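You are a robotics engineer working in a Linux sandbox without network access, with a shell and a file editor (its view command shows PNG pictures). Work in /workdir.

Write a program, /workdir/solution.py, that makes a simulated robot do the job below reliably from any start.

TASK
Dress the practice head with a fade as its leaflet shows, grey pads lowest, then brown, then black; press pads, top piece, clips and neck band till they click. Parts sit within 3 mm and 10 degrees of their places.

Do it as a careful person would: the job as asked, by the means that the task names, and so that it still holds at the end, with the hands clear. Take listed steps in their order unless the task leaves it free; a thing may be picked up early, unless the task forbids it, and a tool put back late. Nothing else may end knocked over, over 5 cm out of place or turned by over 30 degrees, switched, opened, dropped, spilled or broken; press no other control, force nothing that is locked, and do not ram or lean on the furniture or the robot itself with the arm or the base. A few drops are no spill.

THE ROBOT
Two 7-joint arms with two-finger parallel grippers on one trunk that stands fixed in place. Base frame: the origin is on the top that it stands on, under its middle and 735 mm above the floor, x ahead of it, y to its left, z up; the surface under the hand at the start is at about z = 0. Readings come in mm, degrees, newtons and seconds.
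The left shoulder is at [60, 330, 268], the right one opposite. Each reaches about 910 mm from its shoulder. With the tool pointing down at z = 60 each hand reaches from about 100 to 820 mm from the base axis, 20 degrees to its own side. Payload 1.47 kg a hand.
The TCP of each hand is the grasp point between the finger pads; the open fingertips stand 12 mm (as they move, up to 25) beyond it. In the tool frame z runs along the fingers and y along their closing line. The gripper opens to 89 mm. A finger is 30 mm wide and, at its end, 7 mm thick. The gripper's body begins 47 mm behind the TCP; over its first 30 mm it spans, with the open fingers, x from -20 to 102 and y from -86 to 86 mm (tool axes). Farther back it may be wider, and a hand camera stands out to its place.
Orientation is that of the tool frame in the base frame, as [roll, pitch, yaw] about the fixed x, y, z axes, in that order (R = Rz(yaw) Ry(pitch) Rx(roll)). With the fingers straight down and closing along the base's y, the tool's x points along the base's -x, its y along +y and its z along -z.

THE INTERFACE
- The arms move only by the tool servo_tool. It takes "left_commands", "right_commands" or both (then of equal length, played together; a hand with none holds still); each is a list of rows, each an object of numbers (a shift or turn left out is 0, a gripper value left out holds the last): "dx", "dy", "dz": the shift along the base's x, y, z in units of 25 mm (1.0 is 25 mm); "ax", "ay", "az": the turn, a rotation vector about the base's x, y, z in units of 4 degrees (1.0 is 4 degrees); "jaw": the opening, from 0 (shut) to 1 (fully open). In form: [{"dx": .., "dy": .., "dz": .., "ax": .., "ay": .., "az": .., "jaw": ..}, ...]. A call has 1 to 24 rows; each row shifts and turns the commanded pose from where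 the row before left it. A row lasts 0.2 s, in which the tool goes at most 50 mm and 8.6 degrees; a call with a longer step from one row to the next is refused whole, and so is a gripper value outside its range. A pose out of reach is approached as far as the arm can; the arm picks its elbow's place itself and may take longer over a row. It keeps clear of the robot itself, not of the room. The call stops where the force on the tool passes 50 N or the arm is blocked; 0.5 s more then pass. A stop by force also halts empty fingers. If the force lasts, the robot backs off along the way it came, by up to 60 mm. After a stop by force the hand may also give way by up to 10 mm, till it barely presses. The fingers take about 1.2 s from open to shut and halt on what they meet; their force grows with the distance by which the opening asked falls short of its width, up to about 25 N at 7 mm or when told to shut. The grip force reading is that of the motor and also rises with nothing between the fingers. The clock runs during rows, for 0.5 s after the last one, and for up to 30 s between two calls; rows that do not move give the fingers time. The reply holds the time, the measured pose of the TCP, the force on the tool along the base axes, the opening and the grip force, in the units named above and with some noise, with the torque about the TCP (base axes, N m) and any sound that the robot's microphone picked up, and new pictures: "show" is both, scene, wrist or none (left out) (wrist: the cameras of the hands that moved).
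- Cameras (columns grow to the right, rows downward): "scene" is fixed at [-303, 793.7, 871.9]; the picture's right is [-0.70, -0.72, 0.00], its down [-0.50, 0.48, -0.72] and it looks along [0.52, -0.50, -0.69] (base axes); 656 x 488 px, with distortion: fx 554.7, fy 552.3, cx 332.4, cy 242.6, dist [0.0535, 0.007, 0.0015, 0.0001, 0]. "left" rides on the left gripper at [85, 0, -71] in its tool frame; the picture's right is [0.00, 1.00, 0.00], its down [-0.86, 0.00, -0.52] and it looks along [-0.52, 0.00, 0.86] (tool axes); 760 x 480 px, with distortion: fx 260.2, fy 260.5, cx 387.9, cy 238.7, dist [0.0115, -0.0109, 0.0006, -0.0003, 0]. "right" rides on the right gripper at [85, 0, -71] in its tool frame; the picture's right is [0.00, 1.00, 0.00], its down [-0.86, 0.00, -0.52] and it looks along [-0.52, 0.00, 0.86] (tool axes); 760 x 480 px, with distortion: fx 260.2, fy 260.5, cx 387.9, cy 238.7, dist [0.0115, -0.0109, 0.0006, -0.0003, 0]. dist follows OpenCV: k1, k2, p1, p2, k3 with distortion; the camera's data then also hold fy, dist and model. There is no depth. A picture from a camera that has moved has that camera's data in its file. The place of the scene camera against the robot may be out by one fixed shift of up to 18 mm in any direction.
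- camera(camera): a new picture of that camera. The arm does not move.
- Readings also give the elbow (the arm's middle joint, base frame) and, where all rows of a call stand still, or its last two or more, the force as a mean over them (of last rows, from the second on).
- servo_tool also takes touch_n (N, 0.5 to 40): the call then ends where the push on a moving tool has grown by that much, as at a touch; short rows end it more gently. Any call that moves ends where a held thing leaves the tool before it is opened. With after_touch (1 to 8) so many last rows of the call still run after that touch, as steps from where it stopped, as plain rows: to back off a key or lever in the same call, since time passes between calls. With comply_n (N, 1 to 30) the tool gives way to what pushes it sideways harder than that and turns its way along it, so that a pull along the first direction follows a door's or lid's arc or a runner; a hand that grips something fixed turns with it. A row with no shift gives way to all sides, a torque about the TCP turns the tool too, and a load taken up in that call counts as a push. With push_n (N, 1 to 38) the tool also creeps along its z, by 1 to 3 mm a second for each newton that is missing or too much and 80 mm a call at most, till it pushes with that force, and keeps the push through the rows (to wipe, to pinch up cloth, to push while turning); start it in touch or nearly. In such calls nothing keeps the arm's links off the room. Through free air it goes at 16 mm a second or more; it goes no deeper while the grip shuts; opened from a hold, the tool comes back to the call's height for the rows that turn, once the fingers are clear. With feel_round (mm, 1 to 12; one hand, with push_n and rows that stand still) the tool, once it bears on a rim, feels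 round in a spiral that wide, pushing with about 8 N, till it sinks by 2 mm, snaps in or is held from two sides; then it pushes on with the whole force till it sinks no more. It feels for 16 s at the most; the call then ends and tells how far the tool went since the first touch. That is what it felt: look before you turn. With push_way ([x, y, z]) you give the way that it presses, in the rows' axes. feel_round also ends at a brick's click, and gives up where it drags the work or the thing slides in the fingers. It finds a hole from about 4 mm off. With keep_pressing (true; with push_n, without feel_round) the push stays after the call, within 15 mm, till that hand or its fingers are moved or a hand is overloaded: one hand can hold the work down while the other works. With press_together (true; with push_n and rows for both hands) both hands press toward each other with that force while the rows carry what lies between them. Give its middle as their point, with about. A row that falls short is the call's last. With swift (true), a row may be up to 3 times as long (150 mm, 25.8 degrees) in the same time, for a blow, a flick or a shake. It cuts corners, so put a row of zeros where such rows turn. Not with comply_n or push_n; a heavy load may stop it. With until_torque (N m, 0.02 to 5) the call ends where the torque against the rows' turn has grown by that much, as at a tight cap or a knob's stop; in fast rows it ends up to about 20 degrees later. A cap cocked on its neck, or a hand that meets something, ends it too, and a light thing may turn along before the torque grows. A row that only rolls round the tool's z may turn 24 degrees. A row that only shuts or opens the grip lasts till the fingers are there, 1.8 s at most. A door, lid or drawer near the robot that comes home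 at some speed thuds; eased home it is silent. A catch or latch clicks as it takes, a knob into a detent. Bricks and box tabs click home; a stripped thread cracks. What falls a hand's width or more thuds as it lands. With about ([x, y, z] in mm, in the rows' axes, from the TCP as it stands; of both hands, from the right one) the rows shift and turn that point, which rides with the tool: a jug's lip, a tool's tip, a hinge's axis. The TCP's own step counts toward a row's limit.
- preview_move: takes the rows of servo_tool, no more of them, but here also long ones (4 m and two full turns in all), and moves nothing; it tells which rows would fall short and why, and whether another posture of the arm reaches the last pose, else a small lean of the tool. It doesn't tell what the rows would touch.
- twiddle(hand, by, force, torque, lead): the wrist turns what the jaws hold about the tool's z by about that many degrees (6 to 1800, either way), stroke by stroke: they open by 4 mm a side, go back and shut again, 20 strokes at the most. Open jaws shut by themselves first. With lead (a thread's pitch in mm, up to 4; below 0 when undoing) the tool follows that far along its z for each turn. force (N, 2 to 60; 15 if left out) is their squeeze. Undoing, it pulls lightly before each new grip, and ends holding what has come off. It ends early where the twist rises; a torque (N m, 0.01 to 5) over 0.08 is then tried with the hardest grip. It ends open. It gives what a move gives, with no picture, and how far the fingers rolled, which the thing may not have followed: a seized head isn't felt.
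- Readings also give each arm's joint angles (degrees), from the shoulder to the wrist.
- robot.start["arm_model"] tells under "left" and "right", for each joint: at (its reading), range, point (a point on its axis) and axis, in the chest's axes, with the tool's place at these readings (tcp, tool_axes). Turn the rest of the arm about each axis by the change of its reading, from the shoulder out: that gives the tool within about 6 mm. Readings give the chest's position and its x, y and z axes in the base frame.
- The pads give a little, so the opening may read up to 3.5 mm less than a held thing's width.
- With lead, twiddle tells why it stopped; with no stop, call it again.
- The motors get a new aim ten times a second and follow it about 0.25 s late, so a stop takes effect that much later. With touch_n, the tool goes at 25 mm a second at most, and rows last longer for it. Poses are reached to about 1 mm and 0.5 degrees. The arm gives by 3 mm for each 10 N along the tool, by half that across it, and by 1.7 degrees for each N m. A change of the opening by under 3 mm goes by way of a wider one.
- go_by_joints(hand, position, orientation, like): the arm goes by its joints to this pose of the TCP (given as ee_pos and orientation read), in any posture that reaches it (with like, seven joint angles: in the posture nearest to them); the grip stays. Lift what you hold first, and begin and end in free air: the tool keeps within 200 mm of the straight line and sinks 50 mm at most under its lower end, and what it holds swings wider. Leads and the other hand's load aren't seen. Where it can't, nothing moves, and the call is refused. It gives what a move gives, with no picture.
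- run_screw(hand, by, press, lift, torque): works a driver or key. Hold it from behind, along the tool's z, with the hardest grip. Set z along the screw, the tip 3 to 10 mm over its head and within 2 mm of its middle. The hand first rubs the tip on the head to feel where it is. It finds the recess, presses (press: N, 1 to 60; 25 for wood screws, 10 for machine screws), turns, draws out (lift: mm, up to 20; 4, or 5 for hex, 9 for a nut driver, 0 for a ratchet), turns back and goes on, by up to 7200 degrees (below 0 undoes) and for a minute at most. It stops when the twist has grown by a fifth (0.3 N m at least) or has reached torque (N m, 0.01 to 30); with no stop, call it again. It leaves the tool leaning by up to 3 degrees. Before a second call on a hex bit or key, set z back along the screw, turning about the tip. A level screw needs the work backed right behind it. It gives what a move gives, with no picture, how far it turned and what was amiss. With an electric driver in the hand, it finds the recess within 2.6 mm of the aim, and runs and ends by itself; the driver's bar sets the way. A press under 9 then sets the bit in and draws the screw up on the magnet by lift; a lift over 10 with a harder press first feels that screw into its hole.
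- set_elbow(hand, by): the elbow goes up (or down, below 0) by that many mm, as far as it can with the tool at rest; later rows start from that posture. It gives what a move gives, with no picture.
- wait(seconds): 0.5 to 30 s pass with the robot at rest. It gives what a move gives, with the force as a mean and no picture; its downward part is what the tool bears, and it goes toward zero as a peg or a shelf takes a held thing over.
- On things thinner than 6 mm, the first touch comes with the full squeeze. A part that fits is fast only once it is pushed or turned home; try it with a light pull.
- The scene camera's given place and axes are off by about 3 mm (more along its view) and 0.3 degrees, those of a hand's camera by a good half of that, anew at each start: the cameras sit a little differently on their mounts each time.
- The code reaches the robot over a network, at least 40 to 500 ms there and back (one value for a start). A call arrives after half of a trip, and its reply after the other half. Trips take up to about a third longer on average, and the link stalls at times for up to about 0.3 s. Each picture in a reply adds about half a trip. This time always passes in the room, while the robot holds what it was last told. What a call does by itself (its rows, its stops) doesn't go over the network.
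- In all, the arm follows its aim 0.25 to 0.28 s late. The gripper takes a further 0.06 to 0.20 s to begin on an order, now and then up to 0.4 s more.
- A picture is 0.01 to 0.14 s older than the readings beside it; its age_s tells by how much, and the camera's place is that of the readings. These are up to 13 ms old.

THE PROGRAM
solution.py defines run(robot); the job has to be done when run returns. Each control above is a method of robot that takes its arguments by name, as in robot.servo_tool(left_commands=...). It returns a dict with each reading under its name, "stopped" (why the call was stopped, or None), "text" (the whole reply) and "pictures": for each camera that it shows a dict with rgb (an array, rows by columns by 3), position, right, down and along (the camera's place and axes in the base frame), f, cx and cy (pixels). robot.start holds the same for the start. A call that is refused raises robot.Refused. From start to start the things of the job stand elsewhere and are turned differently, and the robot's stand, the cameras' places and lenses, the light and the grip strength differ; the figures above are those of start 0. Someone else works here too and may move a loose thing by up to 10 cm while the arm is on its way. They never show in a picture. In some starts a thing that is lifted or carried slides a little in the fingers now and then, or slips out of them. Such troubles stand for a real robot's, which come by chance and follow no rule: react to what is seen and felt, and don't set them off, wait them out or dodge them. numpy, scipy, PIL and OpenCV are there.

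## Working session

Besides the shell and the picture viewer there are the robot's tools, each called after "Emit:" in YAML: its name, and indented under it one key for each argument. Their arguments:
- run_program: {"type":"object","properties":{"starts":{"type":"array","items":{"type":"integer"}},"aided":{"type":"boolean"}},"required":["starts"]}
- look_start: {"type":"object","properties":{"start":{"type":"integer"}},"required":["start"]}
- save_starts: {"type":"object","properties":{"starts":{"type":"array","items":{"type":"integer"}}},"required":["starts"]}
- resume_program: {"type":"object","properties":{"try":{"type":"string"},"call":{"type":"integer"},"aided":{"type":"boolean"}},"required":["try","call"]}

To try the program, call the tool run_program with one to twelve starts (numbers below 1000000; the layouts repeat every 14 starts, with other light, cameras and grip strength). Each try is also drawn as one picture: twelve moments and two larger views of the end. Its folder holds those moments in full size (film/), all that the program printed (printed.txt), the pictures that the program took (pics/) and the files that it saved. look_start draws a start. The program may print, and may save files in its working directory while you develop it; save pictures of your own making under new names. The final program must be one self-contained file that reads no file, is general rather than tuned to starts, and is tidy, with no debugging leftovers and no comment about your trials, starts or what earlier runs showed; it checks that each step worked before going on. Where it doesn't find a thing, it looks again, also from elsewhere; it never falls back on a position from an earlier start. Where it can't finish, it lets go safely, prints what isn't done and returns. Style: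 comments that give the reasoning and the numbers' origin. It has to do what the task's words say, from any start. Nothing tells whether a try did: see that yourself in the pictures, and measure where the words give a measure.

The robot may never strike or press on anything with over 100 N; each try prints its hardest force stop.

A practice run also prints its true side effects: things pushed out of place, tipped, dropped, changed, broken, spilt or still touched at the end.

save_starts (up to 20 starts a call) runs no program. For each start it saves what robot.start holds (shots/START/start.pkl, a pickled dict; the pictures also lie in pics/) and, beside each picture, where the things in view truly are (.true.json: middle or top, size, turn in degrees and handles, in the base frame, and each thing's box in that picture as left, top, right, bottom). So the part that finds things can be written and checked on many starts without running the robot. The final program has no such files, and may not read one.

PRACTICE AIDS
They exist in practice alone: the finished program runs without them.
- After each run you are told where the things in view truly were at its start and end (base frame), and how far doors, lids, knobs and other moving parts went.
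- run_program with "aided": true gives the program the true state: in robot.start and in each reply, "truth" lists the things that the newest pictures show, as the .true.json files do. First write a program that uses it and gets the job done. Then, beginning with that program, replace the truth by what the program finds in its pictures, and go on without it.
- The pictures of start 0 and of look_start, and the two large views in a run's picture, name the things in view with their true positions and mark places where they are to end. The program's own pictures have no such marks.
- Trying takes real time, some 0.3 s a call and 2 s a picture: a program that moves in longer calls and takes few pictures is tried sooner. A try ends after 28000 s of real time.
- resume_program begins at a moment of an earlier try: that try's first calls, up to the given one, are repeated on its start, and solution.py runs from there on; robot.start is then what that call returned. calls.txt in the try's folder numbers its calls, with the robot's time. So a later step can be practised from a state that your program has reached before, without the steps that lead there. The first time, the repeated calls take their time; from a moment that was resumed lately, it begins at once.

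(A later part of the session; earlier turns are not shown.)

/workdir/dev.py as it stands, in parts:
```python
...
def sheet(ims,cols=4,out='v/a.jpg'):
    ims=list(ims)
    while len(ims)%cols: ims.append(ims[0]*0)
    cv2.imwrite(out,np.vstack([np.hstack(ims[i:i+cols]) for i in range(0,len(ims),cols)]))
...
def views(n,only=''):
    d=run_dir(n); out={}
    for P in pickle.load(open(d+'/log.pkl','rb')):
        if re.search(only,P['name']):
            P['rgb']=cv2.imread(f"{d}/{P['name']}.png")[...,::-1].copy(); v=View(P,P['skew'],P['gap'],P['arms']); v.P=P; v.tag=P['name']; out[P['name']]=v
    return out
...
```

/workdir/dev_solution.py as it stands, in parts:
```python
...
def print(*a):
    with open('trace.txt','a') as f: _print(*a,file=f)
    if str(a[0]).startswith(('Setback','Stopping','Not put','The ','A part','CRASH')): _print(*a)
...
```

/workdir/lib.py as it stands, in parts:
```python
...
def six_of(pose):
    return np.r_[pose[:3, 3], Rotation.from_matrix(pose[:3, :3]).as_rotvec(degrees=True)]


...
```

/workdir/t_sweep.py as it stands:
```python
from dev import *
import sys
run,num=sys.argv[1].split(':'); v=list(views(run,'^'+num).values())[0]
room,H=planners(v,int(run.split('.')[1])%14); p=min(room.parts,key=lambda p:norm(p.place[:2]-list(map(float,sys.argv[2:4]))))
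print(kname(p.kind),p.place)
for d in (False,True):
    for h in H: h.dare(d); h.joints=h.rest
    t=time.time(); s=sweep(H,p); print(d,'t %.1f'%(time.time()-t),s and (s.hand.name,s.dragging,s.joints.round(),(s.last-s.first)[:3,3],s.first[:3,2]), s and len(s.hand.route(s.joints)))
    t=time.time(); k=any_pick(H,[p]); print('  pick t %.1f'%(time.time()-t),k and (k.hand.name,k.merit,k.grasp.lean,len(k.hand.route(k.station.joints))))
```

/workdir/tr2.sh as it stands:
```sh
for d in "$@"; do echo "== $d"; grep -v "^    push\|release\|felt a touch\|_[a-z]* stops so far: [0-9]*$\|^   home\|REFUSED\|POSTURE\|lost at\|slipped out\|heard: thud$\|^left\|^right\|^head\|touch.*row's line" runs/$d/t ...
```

Emit:
run_program:
  starts: [0,1,2,3,4,5,6,7,8,9,10,11]
  aided: true

```text
start 0: the program ran to its end; ended at 1210 s after 648 calls; force stops 0; side effects: none; picture: runs/029_start0/film.png
truly, at the start (base frame, mm): stubble pad middle [247.0, 390.0, 7.0], turned 170.0 degrees; stubble pad middle [187.0, 598.0, 7.0], turned -143.0 degrees; stubble pad middle [451.0, -234.0, 7.0], turned -28.0 degrees; short hair pad middle [271.0, 251.0, 10.0], turned 158.0 degrees; short hair pad middle [364.0, 538.0, 10.0], turned 25.0 degrees; short hair pad middle [373.0, -22.0, 10.0], turned -154.0 degrees; long hair pad middle [134.0, 475.0, 11.0], turned -55.0 degrees; long hair pad middle [335.0, 421.0, 11.0], turned -106.0 degrees; long hair pad middle [122.0, -56.0, 11.0], turned -84.0 degrees; top hair piece middle [493.0, 365.0, 24.0], turned -105.0 degrees; orange claw clip middle [351.0, -125.0, 15.0], turned 6.0 degrees; pink claw clip middle [214.0, 34.0, 15.0], turned -72.0 degrees; neck band middle [256.0, -229.0, 28.0], turned 18.0 degrees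; practice head leaflet middle [601.0, -138.0, 133.0], turned -90.0 degrees
truly, at the end (base frame, mm): stubble pad middle [312.0, 195.0, 178.0], turned -107.0 degrees; stubble pad middle [312.0, 95.0, 178.0], turned -74.0 degrees; stubble pad middle [305.0, 145.0, 194.0], turned -90.0 degrees; short hair pad middle [348.0, 88.0, 203.0], turned 107.0 degrees; short hair pad middle [340.0, 145.0, 221.0], turned -89.0 degrees; long hair pad middle [392.0, 94.0, 213.0], turned -74.0 degrees; long hair pad middle [392.0, 197.0, 213.0], turned -106.0 degrees; long hair pad middle [386.0, 145.0, 230.0], turned -89.0 degrees; top hair piece middle [450.0, 145.0, 192.0], turned -89.0 degrees; orange claw clip middle [457.0, 165.0, 227.0], turned -90.0 degrees; pink claw clip middle [458.0, 125.0, 227.0], turned -90.0 degrees; neck band middle [266.0, 145.0, 117.0], turned 90.0 degrees
The test drops the orange clip over the head at [482. 164. 258.] tilt 42 call 373
Setback: the orange clip slipped out of the fingers.
Setback: the orange clip didn't find its place.
Setback: the fingers didn't get hold of the orange clip.
Setback: the fingers didn't get hold of the orange clip.
Setback: the orange clip didn't show clearly where it was expected.
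The test drops the neck band over the head at [228. 146. 207.] tilt 22 call 568
Setback: the neck band slipped out of the fingers.
The head is dressed.

start 1: the program ran to its end; ended at 716 s after 413 calls; force stops 0; side effects: none; picture: runs/029_start1/film.png
truly, at the start (base frame, mm): stubble pad middle [77.0, 528.0, 7.0], turned -11.0 degrees; stubble pad middle [28.0, 636.0, 7.0], turned -161.0 degrees; stubble pad middle [402.0, 238.0, 7.0], turned -172.0 degrees; short hair pad middle [413.0, 845.0, 10.0], turned 95.0 degrees; short hair pad middle [254.0, 595.0, 10.0], turned 118.0 degrees; short hair pad middle [319.0, 323.0, 10.0], turned 17.0 degrees; long hair pad middle [257.0, 833.0, 11.0], turned -66.0 degrees; long hair pad middle [342.0, 700.0, 11.0], turned -124.0 degrees; long hair pad middle [292.0, 137.0, 11.0], turned -99.0 degrees; top hair piece middle [472.0, 556.0, 24.0], turned -81.0 degrees; orange claw clip middle [428.0, 314.0, 15.0], turned 116.0 degrees; pink claw clip middle [408.0, 163.0, 15.0], turned 35.0 degrees; neck band middle [132.0, 158.0, 28.0], turned 147.0 degrees; practice head leaflet middle [581.0, 112.0, 133.0], turned -93.0 degrees; clipper motor middle [340.0, -177.0, 9.0], turned -98.0 degrees; hanging loop middle [255.0, -186.0, 5.0], turned -90.0 degrees
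truly, at the end (base frame, mm): stubble pad middle [305.0, 445.0, 194.0], turned -90.0 degrees; stubble pad middle [312.0, 495.0, 178.0], turned -106.0 degrees; stubble pad middle [312.0, 395.0, 178.0], turned -73.0 degrees; short hair pad middle [348.0, 502.0, 203.0], turned 74.0 degrees; short hair pad middle [340.0, 445.0, 221.0], turned 90.0 degrees; short hair pad middle [348.0, 388.0, 203.0], turned 105.0 degrees; long hair pad middle [386.0, 445.0, 230.0], turned -88.0 degrees; long hair pad middle [392.0, 497.0, 213.0], turned -107.0 degrees; long hair pad middle [392.0, 393.0, 213.0], turned -73.0 degrees; top hair piece middle [450.0, 445.0, 192.0], turned -90.0 degrees; orange claw clip middle [458.0, 465.0, 227.0], turned 90.0 degrees; pink claw clip middle [458.0, 425.0, 227.0], turned -90.0 degrees; neck band middle [266.0, 445.0, 117.0], turned -89.0 degrees
The head is dressed.

start 2: the program ran to its end; ended at 1479 s after 753 calls; force stops 0; side effects: none; picture: runs/029_start2/film.png
truly, at the start (base frame, mm): stubble pad middle [85.0, 159.0, 7.0], turned 25.0 degrees; stubble pad middle [388.0, 425.0, 7.0], turned -44.0 degrees; stubble pad middle [411.0, -175.0, 7.0], turned -101.0 degrees; short hair pad middle [112.0, 470.0, 10.0], turned 63.0 degrees; short hair pad middle [230.0, 154.0, 10.0], turned -83.0 degrees; short hair pad middle [140.0, 23.0, 10.0], turned -76.0 degrees; long hair pad middle [268.0, 335.0, 11.0], turned -82.0 degrees; long hair pad middle [319.0, 167.0, 11.0], turned -101.0 degrees; long hair pad middle [167.0, -196.0, 11.0], turned -89.0 degrees; top hair piece middle [458.0, 232.0, 24.0], turned -86.0 degrees; orange claw clip middle [502.0, 107.0, 15.0], turned 158.0 degrees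; pink claw clip middle [372.0, -72.0, 15.0], turned -48.0 degrees; neck band middle [440.0, -287.0, 28.0], turned -50.0 degrees
truly, at the end (base frame, mm): stubble pad middle [305.0, 45.0, 194.0], turned -90.0 degrees; stubble pad middle [312.0, 95.0, 178.0], turned -106.0 degrees; stubble pad middle [312.0, -5.0, 178.0], turned -74.0 degrees; short hair pad middle [340.0, 45.0, 221.0], turned 90.0 degrees; short hair pad middle [348.0, 102.0, 203.0], turned 75.0 degrees; short hair pad middle [348.0, -12.0, 203.0], turned 105.0 degrees; long hair pad middle [482.0, -80.0, 12.0], turned -166.0 degrees; long hair pad middle [392.0, -7.0, 213.0], turned -74.0 degrees; long hair pad middle [392.0, 97.0, 213.0], turned -107.0 degrees; top hair piece middle [450.0, 45.0, 192.0], turned -90.0 degrees; orange claw clip middle [458.0, 65.0, 227.0], turned -90.0 degrees; pink claw clip middle [458.0, 25.0, 227.0], turned -90.0 degrees; neck band middle [266.0, 45.0, 117.0], turned 90.0 degrees
Setback: the grey pad is no longer where it was.
The test drops the black pad over the head at [393.  45. 317.] tilt 5 call 277
Setback: the black pad slipped out of the fingers.
Setback: the black pad couldn't be taken off the head.
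Setback: the black pad couldn't be taken off the head.
Setback: the black pad couldn't be taken off the head.
Setback: the black pad couldn't be taken off the head.
Setback: the black pad couldn't be taken off the head.
Setback: the black pad met something on its way to its place.
Setback: the black pad met something on its way to its place.
Setback: the black pad met something on its way to its place.
Setback: the black pad met something on its way to its place.
Setback: the black pad met something on its way to its place.
Setback: the black pad met something on its way to its place.
Setback: the black pad met something on its way to its place.
The test SKIPS black pad dev
Setback: the black pad didn't snap.
The head is dressed.

start 3: the program ran to its end; ended at 1670 s after 790 calls; force stops 0; side effects: none; picture: runs/029_start3/film.png
truly, at the start (base frame, mm): stubble pad middle [145.0, 168.0, 7.0], turned 84.0 degrees; stubble pad middle [484.0, 368.0, 7.0], turned 179.0 degrees; short hair pad middle [273.0, 245.0, 10.0], turned -75.0 degrees; short hair pad middle [378.0, 178.0, 10.0], turned -111.0 degrees; short hair pad middle [194.0, -104.0, 10.0], turned 91.0 degrees; long hair pad middle [329.0, 377.0, 11.0], turned -65.0 degrees; long hair pad middle [397.0, 276.0, 11.0], turned -76.0 degrees; long hair pad middle [279.0, -289.0, 11.0], turned -78.0 degrees; top hair piece middle [529.0, 225.0, 24.0], turned -72.0 degrees; orange claw clip middle [374.0, -309.0, 15.0], turned 84.0 degrees; pink claw clip middle [305.0, -371.0, 15.0], turned 102.0 degrees; neck band middle [554.0, 83.0, 28.0], turned -32.0 degrees
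truly, at the end (base frame, mm): stubble pad middle [305.0, -5.0, 194.0], turned -90.0 degrees; stubble pad middle [312.0, 45.0, 178.0], turned -107.0 degrees; stubble pad middle [312.0, -55.0, 178.0], turned -74.0 degrees; short hair pad middle [348.0, 52.0, 203.0], turned -105.0 degrees; short hair pad middle [348.0, -62.0, 203.0], turned -72.0 degrees; short hair pad middle [333.0, -5.0, 225.0], turned 90.0 degrees; long hair pad middle [392.0, -57.0, 213.0], turned -74.0 degrees; long hair pad middle [392.0, 47.0, 213.0], turned -106.0 degrees; long hair pad middle [386.0, -5.0, 230.0], turned -89.0 degrees; top hair piece middle [610.0, 101.0, 42.0], turned 99.0 degrees; orange claw clip middle [374.0, -309.0, 15.0], turned 84.0 degrees; pink claw clip middle [305.0, -371.0, 15.0], turned 102.0 degrees; neck band middle [561.0, 89.0, 28.0], turned -21.0 degrees
The test drops the brown pad over the head at [324.  -4. 261.] tilt 22 call 170
Setback: the brown pad slipped out of the fingers.
Setback: the brown pad met something on its way to its place.
Setback: the brown pad met something on its way to its place.
Setback: the brown pad met something on its way to its place.
Setback: the brown pad met something on its way to its place.
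Setback: the brown pad met something on its way to its place.
Setback: the brown pad met something on its way to its place.
Setback: the brown pad slipped out of the fingers.
Setback: the brown pad met something on its way to its place.
Setback: the brown pad touched something above the table.
Setback: the brown pad slipped out of the fingers.
Setback: the brown pad met something on its way to its place.
Setback: the brown pad met something on its way to its place.
The test SKIPS brown pad dev
The test drops the black pad over the head at [389.  -4. 288.] tilt 5 call 500
Setback: the black pad slipped out of the fingers.
Setback: the black pad didn't show clearly where it was expected.
The test drops the top piece over the head at [493.  -5. 267.] tilt 42 call 623
Setback: the top piece slipped out of the fingers.
Setback: no top piece is to be seen.
The test SKIPS top piece no top piece is to be seen
Stopping: dev time
Not put on: orange clip, pink clip, neck band.

start 4: the program ran to its end; ended at 1455 s after 772 calls; force stops 0; side effects: none; picture: runs/029_start4/film.png
truly, at the start (base frame, mm): stubble pad middle [357.0, 202.0, 7.0], turned 10.0 degrees; stubble pad middle [544.0, -67.0, 7.0], turned -140.0 degrees; stubble pad middle [35.0, -179.0, 7.0], turned 49.0 degrees; short hair pad middle [26.0, 104.0, 10.0], turned -142.0 degrees; short hair pad middle [251.0, 85.0, 10.0], turned 61.0 degrees; short hair pad middle [214.0, -273.0, 10.0], turned -62.0 degrees; long hair pad middle [194.0, 276.0, 11.0], turned -100.0 degrees; long hair pad middle [357.0, 38.0, 11.0], turned -129.0 degrees; long hair pad middle [170.0, -378.0, 11.0], turned -97.0 degrees; top hair piece middle [487.0, 135.0, 24.0], turned -92.0 degrees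; orange claw clip middle [468.0, -59.0, 15.0], turned 170.0 degrees; pink claw clip middle [251.0, -414.0, 15.0], turned -61.0 degrees; neck band middle [338.0, -256.0, 28.0], turned -51.0 degrees
truly, at the end (base frame, mm): stubble pad middle [262.0, -55.0, 178.0], turned -106.0 degrees; stubble pad middle [262.0, -155.0, 178.0], turned -73.0 degrees; stubble pad middle [255.0, -105.0, 194.0], turned -90.0 degrees; short hair pad middle [290.0, -105.0, 221.0], turned -90.0 degrees; short hair pad middle [298.0, -48.0, 203.0], turned 74.0 degrees; short hair pad middle [298.0, -162.0, 203.0], turned 105.0 degrees; long hair pad middle [342.0, -53.0, 213.0], turned -105.0 degrees; long hair pad middle [566.0, -147.0, 14.0], turned -144.0 degrees; long hair pad middle [336.0, -105.0, 230.0], turned -89.0 degrees; top hair piece middle [400.0, -105.0, 192.0], turned -90.0 degrees; orange claw clip middle [408.0, -85.0, 227.0], turned 90.0 degrees; pink claw clip middle [251.0, -414.0, 15.0], turned -61.0 degrees; neck band middle [338.0, -256.0, 28.0], turned -51.0 degrees
Setback: the right arm found no way.
The test drops the black pad on the way at [334. -79. 307.] tilt 5 call 348
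Setback: the black pad slipped out of the fingers.
The test drops the black pad on the way at [460. -89. 304.] tilt 15 call 457
Setback: the black pad slipped out of the fingers.
Setback: no hand can get at the black pad.
Setback: no hand can get at the black pad.
Setback: no hand can get at the black pad.
Setback: no hand can get at the black pad.
Setback: no hand can get at the black pad.
Setback: no hand can get at the black pad.
Setback: the black pad didn't show clearly where it was expected.
Setback: no hand can get at the black pad.
Setback: no hand can get at the black pad.
Setback: no hand can get at the black pad.
Setback: no hand can get at the black pad.
Setback: no black pad is to be seen.
The test SKIPS black pad dev
The test drops the orange clip on the way at [472.   6. 117.] tilt 5 call 711
Setback: the orange clip slipped out of the fingers.
Stopping: dev time
Not put on: pink clip, neck band.

start 5: the program ran to its end; ended at 1705 s after 793 calls; force stops 0; side effects: none; picture: runs/029_start5/film.png
truly, at the start (base frame, mm): stubble pad middle [160.0, -283.0, 7.0], turned -157.0 degrees; stubble pad middle [467.0, 173.0, 7.0], turned -76.0 degrees; stubble pad middle [119.0, -113.0, 7.0], turned 107.0 degrees; short hair pad middle [88.0, 94.0, 10.0], turned 145.0 degrees; short hair pad middle [282.0, 67.0, 10.0], turned 158.0 degrees; short hair pad middle [330.0, -543.0, 10.0], turned -55.0 degrees; long hair pad middle [241.0, 231.0, 11.0], turned -74.0 degrees; long hair pad middle [370.0, 110.0, 11.0], turned -79.0 degrees; long hair pad middle [354.0, -426.0, 11.0], turned -65.0 degrees; top hair piece middle [578.0, -29.0, 24.0], turned -92.0 degrees; orange claw clip middle [256.0, -473.0, 15.0], turned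 132.0 degrees; pink claw clip middle [337.0, -265.0, 15.0], turned 129.0 degrees; neck band middle [149.0, -519.0, 28.0], turned 127.0 degrees
truly, at the end (base frame, mm): stubble pad middle [312.0, -205.0, 178.0], turned -73.0 degrees; stubble pad middle [312.0, -105.0, 178.0], turned -107.0 degrees; stubble pad middle [305.0, -155.0, 194.0], turned -90.0 degrees; short hair pad middle [334.0, -165.0, 224.0], turned 100.0 degrees; short hair pad middle [218.0, 39.0, 10.0], turned -1.0 degrees; short hair pad middle [348.0, -98.0, 203.0], turned 74.0 degrees; long hair pad middle [241.0, 231.0, 11.0], turned -74.0 degrees; long hair pad middle [370.0, 110.0, 11.0], turned -79.0 degrees; long hair pad middle [354.0, -426.0, 11.0], turned -65.0 degrees; top hair piece middle [578.0, -29.0, 24.0], turned -92.0 degrees; orange claw clip middle [256.0, -473.0, 15.0], turned 132.0 degrees; pink claw clip middle [338.0, -264.0, 15.0], turned 130.0 degrees; neck band middle [149.0, -519.0, 28.0], turned 127.0 degrees
The test drops the grey pad over the head at [ 265. -155.  230.] tilt 49 call 75
Setback: the grey pad slipped out of the fingers.
The test drops the brown pad on the way at [309.  -8. 217.] tilt 29 call 216
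Setback: the brown pad slipped out of the fingers.
The test drops the brown pad over the head at [ 323. -156.  264.] tilt 22 call 265
Setback: the brown pad slipped out of the fingers.
Setback: the brown pad touched something above the table.
Setback: the brown pad didn't show clearly where it was expected.
Setback: the brown pad met something on its way to its place.
Setback: the brown pad met something on its way to its place.
Setback: the brown pad met something on its way to its place.
Setback: the brown pad met something on its way to its place.
Setback: the brown pad met something on its way to its place.
Setback: the brown pad met something on its way to its place.
Setback: the brown pad met something on its way to its place.
Setback: the brown pad met something on its way to its place.
Setback: the brown pad met something on its way to its place.
Setback: the brown pad met something on its way to its place.
The test SKIPS brown pad dev
The test drops the brown pad over the head at [ 327. -251.  250.] tilt 43 call 618
Setback: the brown pad slipped out of the fingers.
Setback: the brown pad didn't show clearly where it was expected.
Setback: the brown pad didn't show clearly where it was expected.
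Setback: no brown pad is to be seen.
Stopping: dev time
Not put on: brown pad, black pad, black pad, black pad, top piece, orange clip, pink clip, neck band.

start 6: the program ran to its end; ended at 1051 s after 538 calls; force stops 0; side effects: none; picture: runs/029_start6/film.png
truly, at the start (base frame, mm): stubble pad middle [163.0, 438.0, 7.0], turned -118.0 degrees; stubble pad middle [294.0, 410.0, 7.0], turned 72.0 degrees; stubble pad middle [392.0, -309.0, 7.0], turned -164.0 degrees; short hair pad middle [71.0, 171.0, 10.0], turned 47.0 degrees; short hair pad middle [548.0, 26.0, 10.0], turned -65.0 degrees; short hair pad middle [430.0, -191.0, 10.0], turned 23.0 degrees; long hair pad middle [271.0, 292.0, 11.0], turned -64.0 degrees; long hair pad middle [380.0, 239.0, 11.0], turned -68.0 degrees; long hair pad middle [258.0, -169.0, 11.0], turned -109.0 degrees; top hair piece middle [510.0, 278.0, 24.0], turned -99.0 degrees; orange claw clip middle [225.0, -380.0, 15.0], turned 46.0 degrees; pink claw clip middle [183.0, -255.0, 15.0], turned -70.0 degrees; neck band middle [250.0, -69.0, 28.0], turned 165.0 degrees
truly, at the end (base frame, mm): stubble pad middle [312.0, -5.0, 178.0], turned -74.0 degrees; stubble pad middle [312.0, 95.0, 178.0], turned -106.0 degrees; stubble pad middle [305.0, 45.0, 194.0], turned -90.0 degrees; short hair pad middle [348.0, 102.0, 203.0], turned 73.0 degrees; short hair pad middle [340.0, 45.0, 221.0], turned -90.0 degrees; short hair pad middle [348.0, -12.0, 203.0], turned -74.0 degrees; long hair pad middle [392.0, -7.0, 213.0], turned -75.0 degrees; long hair pad middle [386.0, 45.0, 230.0], turned -90.0 degrees; top hair piece middle [450.0, 45.0, 192.0], turned -90.0 degrees; orange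 claw clip middle [458.0, 65.0, 227.0], turned -90.0 degrees; pink claw clip middle [458.0, 25.0, 227.0], turned 90.0 degrees; neck band middle [266.0, 45.0, 117.0], turned -90.0 degrees
Setback: the grey pad is no longer where it was.
Setback: the grey pad didn't show clearly where it was expected.
The test drops the brown pad on the way at [ 208. -131.  126.] tilt 16 call 136
Setback: the brown pad slipped out of the fingers.
Setback: the fingers didn't get hold of the brown pad.
Setback: the fingers didn't get hold of the brown pad.
The test drops the black pad over the head at [403. 137. 274.] tilt 34 call 298
Setback: the black pad slipped out of the fingers.
Setback: the black pad has slid too deep into the fingers.
The head is dressed.

start 7: the program ran to its end; ended at 1417 s after 634 calls; force stops 0; side effects: none; picture: runs/029_start7/film.png
truly, at the start (base frame, mm): stubble pad middle [350.0, -33.0, 7.0], turned 141.0 degrees; stubble pad middle [274.0, 86.0, 7.0], turned -130.0 degrees; stubble pad middle [412.0, -438.0, 7.0], turned 72.0 degrees; short hair pad middle [100.0, 16.0, 10.0], turned -1.0 degrees; short hair pad middle [564.0, -174.0, 10.0], turned 27.0 degrees; short hair pad middle [205.0, -315.0, 10.0], turned 30.0 degrees; long hair pad middle [240.0, 225.0, 11.0], turned -106.0 degrees; long hair pad middle [377.0, 73.0, 11.0], turned -103.0 degrees; long hair pad middle [222.0, -417.0, 11.0], turned -112.0 degrees; top hair piece middle [483.0, -39.0, 24.0], turned -92.0 degrees; orange claw clip middle [218.0, -498.0, 15.0], turned -41.0 degrees; pink claw clip middle [318.0, -495.0, 15.0], turned 93.0 degrees; neck band middle [363.0, -353.0, 28.0], turned -7.0 degrees
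truly, at the end (base frame, mm): stubble pad middle [305.0, -155.0, 194.0], turned -90.0 degrees; stubble pad middle [312.0, -205.0, 178.0], turned -73.0 degrees; stubble pad middle [312.0, -105.0, 178.0], turned -107.0 degrees; short hair pad middle [348.0, -98.0, 203.0], turned 73.0 degrees; short hair pad middle [340.0, -155.0, 221.0], turned 90.0 degrees; long hair pad middle [386.0, -155.0, 230.0], turned -90.0 degrees; long hair pad middle [392.0, -103.0, 213.0], turned -105.0 degrees; long hair pad middle [363.0, -257.0, 21.0], turned -82.0 degrees; top hair piece middle [450.0, -155.0, 192.0], turned -91.0 degrees; orange claw clip middle [458.0, -135.0, 227.0], turned -90.0 degrees; pink claw clip middle [458.0, -175.0, 227.0], turned -90.0 degrees; neck band middle [266.0, -155.0, 117.0], turned 90.0 degrees
The test drops the grey pad on the way at [262. -13. 117.] tilt 41 call 37
Setback: the grey pad slipped out of the fingers.
Setback: the fingers didn't get hold of the grey pad.
Setback: the grey pad didn't show clearly where it was expected.
Setback: the fingers didn't get hold of the grey pad.
Setback: the fingers didn't get hold of the grey pad.
Setback: the fingers didn't get hold of the grey pad.
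Setback: the brown pad is no longer where it was.
Setback: the brown pad didn't show clearly where it was expected.
Setback: no hand can get at the brown pad.
Setback: no hand can get at the brown pad.
Setback: no hand can get at the brown pad.
Setback: no hand can get at the brown pad.
Setback: no hand can get at the brown pad.
Setback: no hand can get at the brown pad.
Setback: no hand can get at the brown pad.
Setback: no hand can get at the brown pad.
Setback: no hand can get at the brown pad.
Setback: no hand can get at the brown pad.
Setback: no hand can get at the brown pad.
The test SKIPS brown pad dev
The test drops the black pad on the way at [ 383. -274.  262.] tilt 30 call 373
Setback: the black pad slipped out of the fingers.
Setback: no hand can get at the black pad.
Setback: the black pad didn't show clearly where it was expected.
Setback: the black pad didn't show clearly where it was expected.
Setback: no hand can get at the black pad.
Setback: the black pad didn't show clearly where it was expected.
Setback: the black pad didn't show clearly where it was expected.
Setback: no hand can get at the black pad.
Setback: no black pad is to be seen.
Setback: no hand can get at the black pad.
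Setback: the black pad didn't show clearly where it was expected.
Setback: the black pad didn't show clearly where it was expected.
Setback: the black pad didn't show clearly where it was expected.
The test SKIPS black pad dev
The head is dressed.

start 8: the program ran to its end; ended at 1180 s after 592 calls; force stops 0; side effects: none; picture: runs/029_start8/film.png
truly, at the start (base frame, mm): stubble pad middle [154.0, 46.0, 7.0], turned 153.0 degrees; stubble pad middle [401.0, 378.0, 7.0], turned -163.0 degrees; stubble pad middle [325.0, -454.0, 7.0], turned -23.0 degrees; short hair pad middle [116.0, 213.0, 10.0], turned -151.0 degrees; short hair pad middle [358.0, 65.0, 10.0], turned -110.0 degrees; short hair pad middle [285.0, -310.0, 10.0], turned 155.0 degrees; long hair pad middle [278.0, 217.0, 11.0], turned -80.0 degrees; long hair pad middle [360.0, 201.0, 11.0], turned -90.0 degrees; long hair pad middle [197.0, -196.0, 11.0], turned -58.0 degrees; top hair piece middle [488.0, 196.0, 24.0], turned -56.0 degrees; orange claw clip middle [435.0, -400.0, 15.0], turned -147.0 degrees; pink claw clip middle [75.0, -224.0, 15.0], turned 134.0 degrees; neck band middle [319.0, -194.0, 28.0], turned 168.0 degrees; practice head leaflet middle [584.0, -231.0, 133.0], turned -90.0 degrees
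truly, at the end (base frame, mm): stubble pad middle [312.0, -5.0, 178.0], turned -106.0 degrees; stubble pad middle [305.0, -55.0, 194.0], turned -90.0 degrees; stubble pad middle [312.0, -105.0, 178.0], turned -74.0 degrees; short hair pad middle [340.0, -55.0, 221.0], turned -90.0 degrees; short hair pad middle [348.0, -112.0, 203.0], turned -75.0 degrees; short hair pad middle [348.0, 2.0, 203.0], turned -106.0 degrees; long hair pad middle [392.0, -3.0, 213.0], turned -106.0 degrees; long hair pad middle [386.0, -55.0, 230.0], turned -89.0 degrees; long hair pad middle [392.0, -106.0, 213.0], turned -73.0 degrees; top hair piece middle [450.0, -55.0, 192.0], turned -90.0 degrees; orange claw clip middle [458.0, -35.0, 227.0], turned -90.0 degrees; pink claw clip middle [458.0, -75.0, 227.0], turned -90.0 degrees; neck band middle [266.0, -55.0, 117.0], turned -90.0 degrees
The test drops the black pad on the way at [ 248. -161.  187.] tilt 2 call 284
Setback: the black pad slipped out of the fingers.
The test drops the neck band on the way at [208.  90. 167.] tilt 4 call 521
Setback: the neck band slipped out of the fingers.
The head is dressed.

start 9: the program ran to its end; ended at 1493 s after 705 calls; force stops 0; side effects: none; picture: runs/029_start9/film.png
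truly, at the start (base frame, mm): stubble pad middle [224.0, 391.0, 7.0], turned -32.0 degrees; stubble pad middle [368.0, 364.0, 7.0], turned -36.0 degrees; stubble pad middle [565.0, 95.0, 7.0], turned 167.0 degrees; short hair pad middle [73.0, 188.0, 10.0], turned -107.0 degrees; short hair pad middle [310.0, 110.0, 10.0], turned -57.0 degrees; short hair pad middle [220.0, -99.0, 10.0], turned 161.0 degrees; long hair pad middle [235.0, 238.0, 11.0], turned -88.0 degrees; long hair pad middle [335.0, 266.0, 11.0], turned -70.0 degrees; long hair pad middle [376.0, -148.0, 11.0], turned -44.0 degrees; top hair piece middle [483.0, 222.0, 24.0], turned -104.0 degrees; orange claw clip middle [461.0, 108.0, 15.0], turned -111.0 degrees; pink claw clip middle [537.0, 15.0, 15.0], turned 141.0 degrees; neck band middle [330.0, -436.0, 28.0], turned 136.0 degrees
truly, at the end (base frame, mm): stubble pad middle [312.0, 45.0, 178.0], turned -107.0 degrees; stubble pad middle [305.0, -5.0, 194.0], turned -90.0 degrees; stubble pad middle [312.0, -55.0, 178.0], turned -73.0 degrees; short hair pad middle [348.0, 52.0, 203.0], turned -106.0 degrees; short hair pad middle [348.0, -62.0, 203.0], turned 107.0 degrees; short hair pad middle [340.0, -5.0, 221.0], turned 90.0 degrees; long hair pad middle [386.0, -5.0, 230.0], turned -90.0 degrees; long hair pad middle [392.0, 47.0, 213.0], turned -106.0 degrees; long hair pad middle [392.0, -57.0, 213.0], turned -74.0 degrees; top hair piece middle [450.0, -5.0, 192.0], turned -90.0 degrees; orange claw clip middle [458.0, 15.0, 227.0], turned 90.0 degrees; pink claw clip middle [458.0, -25.0, 227.0], turned -90.0 degrees; neck band middle [266.0, -5.0, 117.0], turned 90.0 degrees
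The test drops the grey pad on the way at [568.  98. 116.] tilt 1 call 68
Setback: the grey pad slipped out of the fingers.
Setback: the grey pad is no longer where it was.
The test drops the black pad over the head at [403. -97. 275.] tilt 35 call 405
Setback: the black pad slipped out of the fingers.
Setback: the black pad didn't show clearly where it was expected.
Setback: the fingers didn't get hold of the black pad.
Setback: the black pad didn't show clearly where it was expected.
The test drops the neck band over the head at [233.  -5. 196.] tilt 22 call 622
Setback: the neck band slipped out of the fingers.
Setback: the neck band touched something above the table.
The head is dressed.

start 10: the program ran to its end; ended at 871 s after 451 calls; force stops 0; side effects: none; picture: runs/029_start10/film.png
truly, at the start (base frame, mm): stubble pad middle [170.0, -133.0, 7.0], turned -69.0 degrees; stubble pad middle [423.0, 349.0, 7.0], turned 141.0 degrees; stubble pad middle [377.0, -198.0, 7.0], turned -123.0 degrees; short hair pad middle [197.0, 48.0, 10.0], turned 172.0 degrees; short hair pad middle [529.0, 20.0, 10.0], turned -34.0 degrees; short hair pad middle [147.0, -253.0, 10.0], turned -1.0 degrees; long hair pad middle [271.0, 297.0, 11.0], turned -78.0 degrees; long hair pad middle [292.0, 144.0, 11.0], turned -111.0 degrees; long hair pad middle [292.0, -195.0, 11.0], turned -109.0 degrees; top hair piece middle [485.0, 197.0, 24.0], turned -96.0 degrees; orange claw clip middle [411.0, -344.0, 15.0], turned -165.0 degrees; pink claw clip middle [349.0, -373.0, 15.0], turned 43.0 degrees; neck band middle [233.0, -484.0, 28.0], turned -134.0 degrees; practice head leaflet middle [601.0, -285.0, 133.0], turned -90.0 degrees
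truly, at the end (base frame, mm): stubble pad middle [305.0, -55.0, 194.0], turned -90.0 degrees; stubble pad middle [312.0, -5.0, 178.0], turned -106.0 degrees; stubble pad middle [312.0, -105.0, 178.0], turned -73.0 degrees; short hair pad middle [348.0, 2.0, 203.0], turned 72.0 degrees; short hair pad middle [340.0, -55.0, 221.0], turned -90.0 degrees; short hair pad middle [348.0, -112.0, 203.0], turned 105.0 degrees; long hair pad middle [386.0, -55.0, 230.0], turned -88.0 degrees; long hair pad middle [392.0, -3.0, 213.0], turned -106.0 degrees; long hair pad middle [392.0, -106.0, 213.0], turned -73.0 degrees; top hair piece middle [450.0, -55.0, 192.0], turned -90.0 degrees; orange claw clip middle [458.0, -35.0, 227.0], turned -90.0 degrees; pink claw clip middle [458.0, -75.0, 227.0], turned -90.0 degrees; neck band middle [266.0, -55.0, 117.0], turned 90.0 degrees
The head is dressed.

start 11: the program ran to its end; ended at 1237 s after 675 calls; force stops 0; side effects: none; picture: runs/029_start11/film.png
truly, at the start (base frame, mm): stubble pad middle [250.0, 336.0, 7.0], turned 146.0 degrees; stubble pad middle [99.0, -2.0, 7.0], turned -118.0 degrees; stubble pad middle [201.0, -471.0, 7.0], turned -69.0 degrees; short hair pad middle [361.0, 309.0, 10.0], turned -78.0 degrees; short hair pad middle [100.0, 87.0, 10.0], turned -81.0 degrees; short hair pad middle [302.0, -486.0, 10.0], turned -89.0 degrees; long hair pad middle [213.0, 207.0, 11.0], turned -95.0 degrees; long hair pad middle [218.0, 10.0, 11.0], turned -104.0 degrees; long hair pad middle [222.0, -372.0, 11.0], turned -87.0 degrees; top hair piece middle [501.0, 116.0, 24.0], turned -61.0 degrees; orange claw clip middle [404.0, -432.0, 15.0], turned 103.0 degrees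; pink claw clip middle [335.0, -225.0, 15.0], turned -162.0 degrees; neck band middle [371.0, -368.0, 28.0], turned -175.0 degrees
truly, at the end (base frame, mm): stubble pad middle [262.0, -55.0, 178.0], turned -106.0 degrees; stubble pad middle [255.0, -105.0, 194.0], turned -90.0 degrees; stubble pad middle [262.0, -155.0, 178.0], turned -74.0 degrees; short hair pad middle [298.0, -48.0, 203.0], turned -107.0 degrees; short hair pad middle [298.0, -162.0, 203.0], turned 107.0 degrees; short hair pad middle [290.0, -105.0, 221.0], turned 90.0 degrees; long hair pad middle [342.0, -53.0, 213.0], turned -106.0 degrees; long hair pad middle [336.0, -105.0, 230.0], turned -89.0 degrees; long hair pad middle [342.0, -156.0, 213.0], turned -74.0 degrees; top hair piece middle [400.0, -105.0, 192.0], turned -90.0 degrees; orange claw clip middle [408.0, -85.0, 227.0], turned -90.0 degrees; pink claw clip middle [408.0, -125.0, 227.0], turned 90.0 degrees; neck band middle [216.0, -105.0, 117.0], turned -90.0 degrees
The test drops the brown pad on the way at [118.  63. 169.] tilt 3 call 186
Setback: the brown pad slipped out of the fingers.
The test drops the black pad over the head at [ 342. -103.  285.] tilt 5 call 328
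Setback: the black pad slipped out of the fingers.
Setback: no hand can get at the black pad.
Setback: no hand can get at the black pad.
Setback: no hand can get at the black pad.
Setback: the black pad didn't show clearly where it was expected.
Setback: no hand can get at the black pad.
Setback: no hand can get at the black pad.
Setback: no hand can get at the black pad.
The test drops the neck band over the head at [ 183. -104.  194.] tilt 22 call 617
Setback: the neck band slipped out of the fingers.
The head is dressed.
```

```bash
cd /workdir; sh tr2.sh 029_start7 | sed -n 1,75p
```

```text
== 029_start7
 seen grey [274. 85.6 7.6] -130 ov 0.88 fit 0.86 lead 0.29 moved 2 0 ERR [ 0.3 -0. ] 0 026_measure
grey right direct w 43 lean 0 merit -12 [274. 85.6 7.6] #26
The test drops the grey pad on the way at [262. -13. 117.] tilt 41 call 37
 seen grey [ 412.7 -437.8 7.6] 73 ov 0.91 fit 0.76 lead 0.32 moved 2 7 ERR [ 0.4 -0.8] 1 046_measure
grey right direct w 43 lean 0 merit -21 [ 412.7 -437.8 7.6] #46
 haul (-20, -7, 13)
 seen grey [221.3 -77.4 7.6] 178 ov 0.89 fit 0.78 lead 0.34 moved 4 0 ERR [-0.4 0.1] -0 071_measure
grey right direct w 43 lean -12 merit -97 [221.3 -77.4 7.6] #71
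 short 6.926237587509831 gap 56.7
!the fingers didn't get hold of the grey pad.
 seen grey [353.2 -36.5 7.6] -39 ov 0.83 fit 0.53 lead 0.00 moved 5 180 ERR [ 4.7 -0.9] 180 084_measure
!the grey pad didn't show clearly where it was expected.
 seen grey [348.7 -33.8 7.6] 142 ov 0.90 fit 0.58 lead 0.11 moved 7 179 ERR [0.5 1.2] 1 087_measure
grey right direct w 43 lean -24 merit -106 [348.7 -33.8 7.6] #87
 haul (-60, -50, 8)
 seen grey [221.3 -77.3 7.6] 178 ov 0.88 fit 0.77 lead 0.34 moved 0 0 ERR [-0.3 0.1] 0 108_measure
grey right direct w 43 lean 36 merit -139 [221.3 -77.3 7.6] #108
 short 8.278459845983065 gap 56.9
!the fingers didn't get hold of the grey pad.
 seen grey [221.4 -78.5 7.6] 177 ov 0.86 fit 0.78 lead 0.29 moved 1 1 ERR [-0.4 1.2] -1 121_measure
grey right direct w 43 lean -36 merit -148 [221.4 -78.5 7.6] #121
 short 9.446835754103205 gap 56.8
!the fingers didn't get hold of the grey pad.
 seen grey [221.6 -77.4 7.6] 178 ov 0.87 fit 0.77 lead 0.24 moved 1 1 ERR [-0.6 0.1] 0 136_measure
grey right direct w 43 lean -24 merit -156 [221.6 -77.4 7.6] #136
 short 7.798736654038457 gap 56.9
!the fingers didn't get hold of the grey pad.
grey right direct w 43 lean 24 merit -177 [221.6 -77.4 7.6] #148
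 SHOVE grey [221.6 -77.4 7.6]
 top 11.335994148906021 height 1.3359941489060212
 shoved False [-80.6 13.7 3.4] [-80.5 14.2 0. ] None
 seen grey [163.6 -87.7 7.6] -174 ov 0.88 fit 0.90 lead 0.29 moved 22 8 ERR [-0.5 0.6] -0 168_measure
grey right direct w 43 lean -24 merit -141 [163.6 -87.7 7.6] #168
 haul (-107, -74, 15)
 seen brown [99.6 15.6 9.9] -1 ov 0.89 fit 0.70 lead 1.00 moved 1 0 ERR [-0.4 -0.4] -0 191_measure
brown right direct w 47 lean -12 merit -33 [99.6 15.6 9.9] #191
 haul (-9, -3, 8)
 seen brown [ 207. -316.2 9.9] 30 ov 0.84 fit 0.47 lead 1.00 moved 6 1 ERR [ 1.2 -2. ] 0 220_measure
brown left direct w 47 lean -12 merit -51 [ 207. -316.2 9.9] #220
 haul (-14, -4, 8)
 seen brown [ 564.5 -174.3 9.9] 27 ov 0.90 fit 0.56 lead 1.00 moved 1 0 ERR [ 0.3 -0.5] -0 252_measure
brown right RELAY w 63 lean -12 merit -56 [ 564.5 -174.3 9.9] #252
 confirm [0.0, 0.0, 0.0, 0.0] 257_pick_up
!the brown pad is no longer where it was.
brown right RELAY w 63 lean -6 merit -45 [ 564.5 -174.3 9.9] #259
!the brown pad didn't show clearly where it was expected.
 seen brown [ 474. -141. 9.9] 31 ov 0.85 fit 0.52 lead 1.00 moved 7 9 ERR [-1.4 -0.3] 0 272_measure
!no hand can get at the brown pad.
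!no hand can get at the brown pad.
!no hand can get at the brown pad.
!no hand can get at the brown pad.
!no hand can get at the brown pad.
!no hand can get at the brown pad.
!no hand can get at the brown pad.
!no hand can get at the brown pad.
!no hand can get at the brown pad.
!no hand can get at the brown pad.
The test SKIPS brown pad dev
 seen black [377.9 73.2 10.3] -106 ov 0.80 fit 0.39 lead 0.07 moved 1 2 ERR [-0.5 1. ] -3 304_measure
black left direct w 48.5 lean 0 merit -11 [377.9 73.2 10.3] #304
 haul (-10, -5, 7)
 seen black [238.9 225.4 10.3] -107 ov 0.80 fit 0.64 lead 0.16 moved 1 0 ERR [-0. -1.] -1 334_measure
black right direct w 48.5 lean 0 merit -21 [238.9 225.4 10.3] #334
 haul (-17, -5, 13)
 seen black [ 220.6 -416.2 10.3] -113 ov 0.85 fit 0.66 lead 0.17 moved 2 0 ERR [-0.2 -1.4] -1 364_measure
black right direct w 48.5 lean 0 merit -53 [ 220.6 -416.2 10.3] #364
The test drops the black pad on the way at [ 383. -274. 262.] tilt 30 call 373
 seen black [ 365.3 -243.1 10.3] -50 ov 0.51 fit 0.25 lead 0.05 moved 15 39 ERR [-7.1 12. ] 34 387_measure
!no hand can get at the black pad.
 seen black [ 354.7 -247.8 10.3] 131 ov 0.78 fit 0.30 lead 0.01 moved 8 179 ERR [10.4 -0.3] -145 390_measure
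!the black pad didn't show clearly where it was expected.
 seen black/over [ 359.6 -218.6 10.7] 78 ov 0.60 fit 0.15 lead 0.01 moved 31 53 ERR [36.3 9.4] 162 394_measure
!the black pad didn't show clearly where it was expected.
!no hand can get at the black pad.
```

```bash
cd /workdir && python t_sweep.py 29.7:272 474 -141; ls runs/029_start7 | grep -E '^2[6-9]' | tr '\n' ' '; python - <<'E'
from dev import *
V=views('29.7','^(272|28[0-9])')
for v in V.values(): print(v.tag, six_of(v.P['leaflet']), [(n,p[:3,3].round()) for n,p in v.P['parts']][:20]); 
v=list(V.values())
sheet([u.rgb[...,::-1] for u in v[:2]],2)
E
```

```text
brown [ 479.89 -137.99    9.91]
False t 0.8 None None
  pick t 1.7 None
True t 0.8 None None
  pick t 1.8 None
265_measure.png 268_scan.png 272_measure.png 276_scan.png 279_scan.png 282_scan.png 285_scan.png 288_scan.png 291_scan.png 294_scan.png 297_scan.png 272_measure [ 508.4  -440.71    0.      0.      0.      0.07] [('black', array([238., 226.,   4.])), ('top', array([468., -41.,  18.])), ('orange', array([ 216., -499.,   13.])), ('pink', array([ 317., -497.,   13.])), ('black', array([377.,  73.,   4.])), ('black', array([ 221., -416.,    4.])), ('brown', array([ 480., -138.,    5.])), ('band', array([ 361., -355.,   52.]))]
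282_scan [ 508.4  -440.71    0.      0.      0.      0.07] [('black', array([238., 226.,   4.])), ('top', array([468., -41.,  18.])), ('orange', array([ 216., -499.,   13.])), ('pink', array([ 317., -497.,   13.])), ('black', array([ 221., -416.,    4.])), ('band', array([ 361., -355.,   52.])), ('black', array([376.,  73.,   4.]))]
285_scan [ 508.4  -440.71    0.      0.      0.      0.07] [('black', array([238., 226.,   4.])), ('top', array([468., -41.,  18.])), ('orange', array([ 216., -499.,   13.])), ('pink', array([ 317., -497.,   13.])), ('black', array([ 221., -416.,    4.])), ('band', array([ 361., -355.,   52.])), ('black', array([376.,  73.,   4.]))]
288_scan [ 508.4  -440.71    0.      0.      0.      0.07] [('black', array([238., 226.,   4.])), ('top', array([468., -41.,  18.])), ('orange', array([ 216., -499.,   13.])), ('pink', array([ 317., -497.,   13.])), ('black', array([ 221., -416.,    4.])), ('black', array([376.,  73.,   4.])), ('band', array([ 360., -354.,   52.]))][ WARN:0@0.349] global loadsave.cpp:1063 imwrite_ Unsupported depth image for selected encoder is fallbacked to CV_8U.
```

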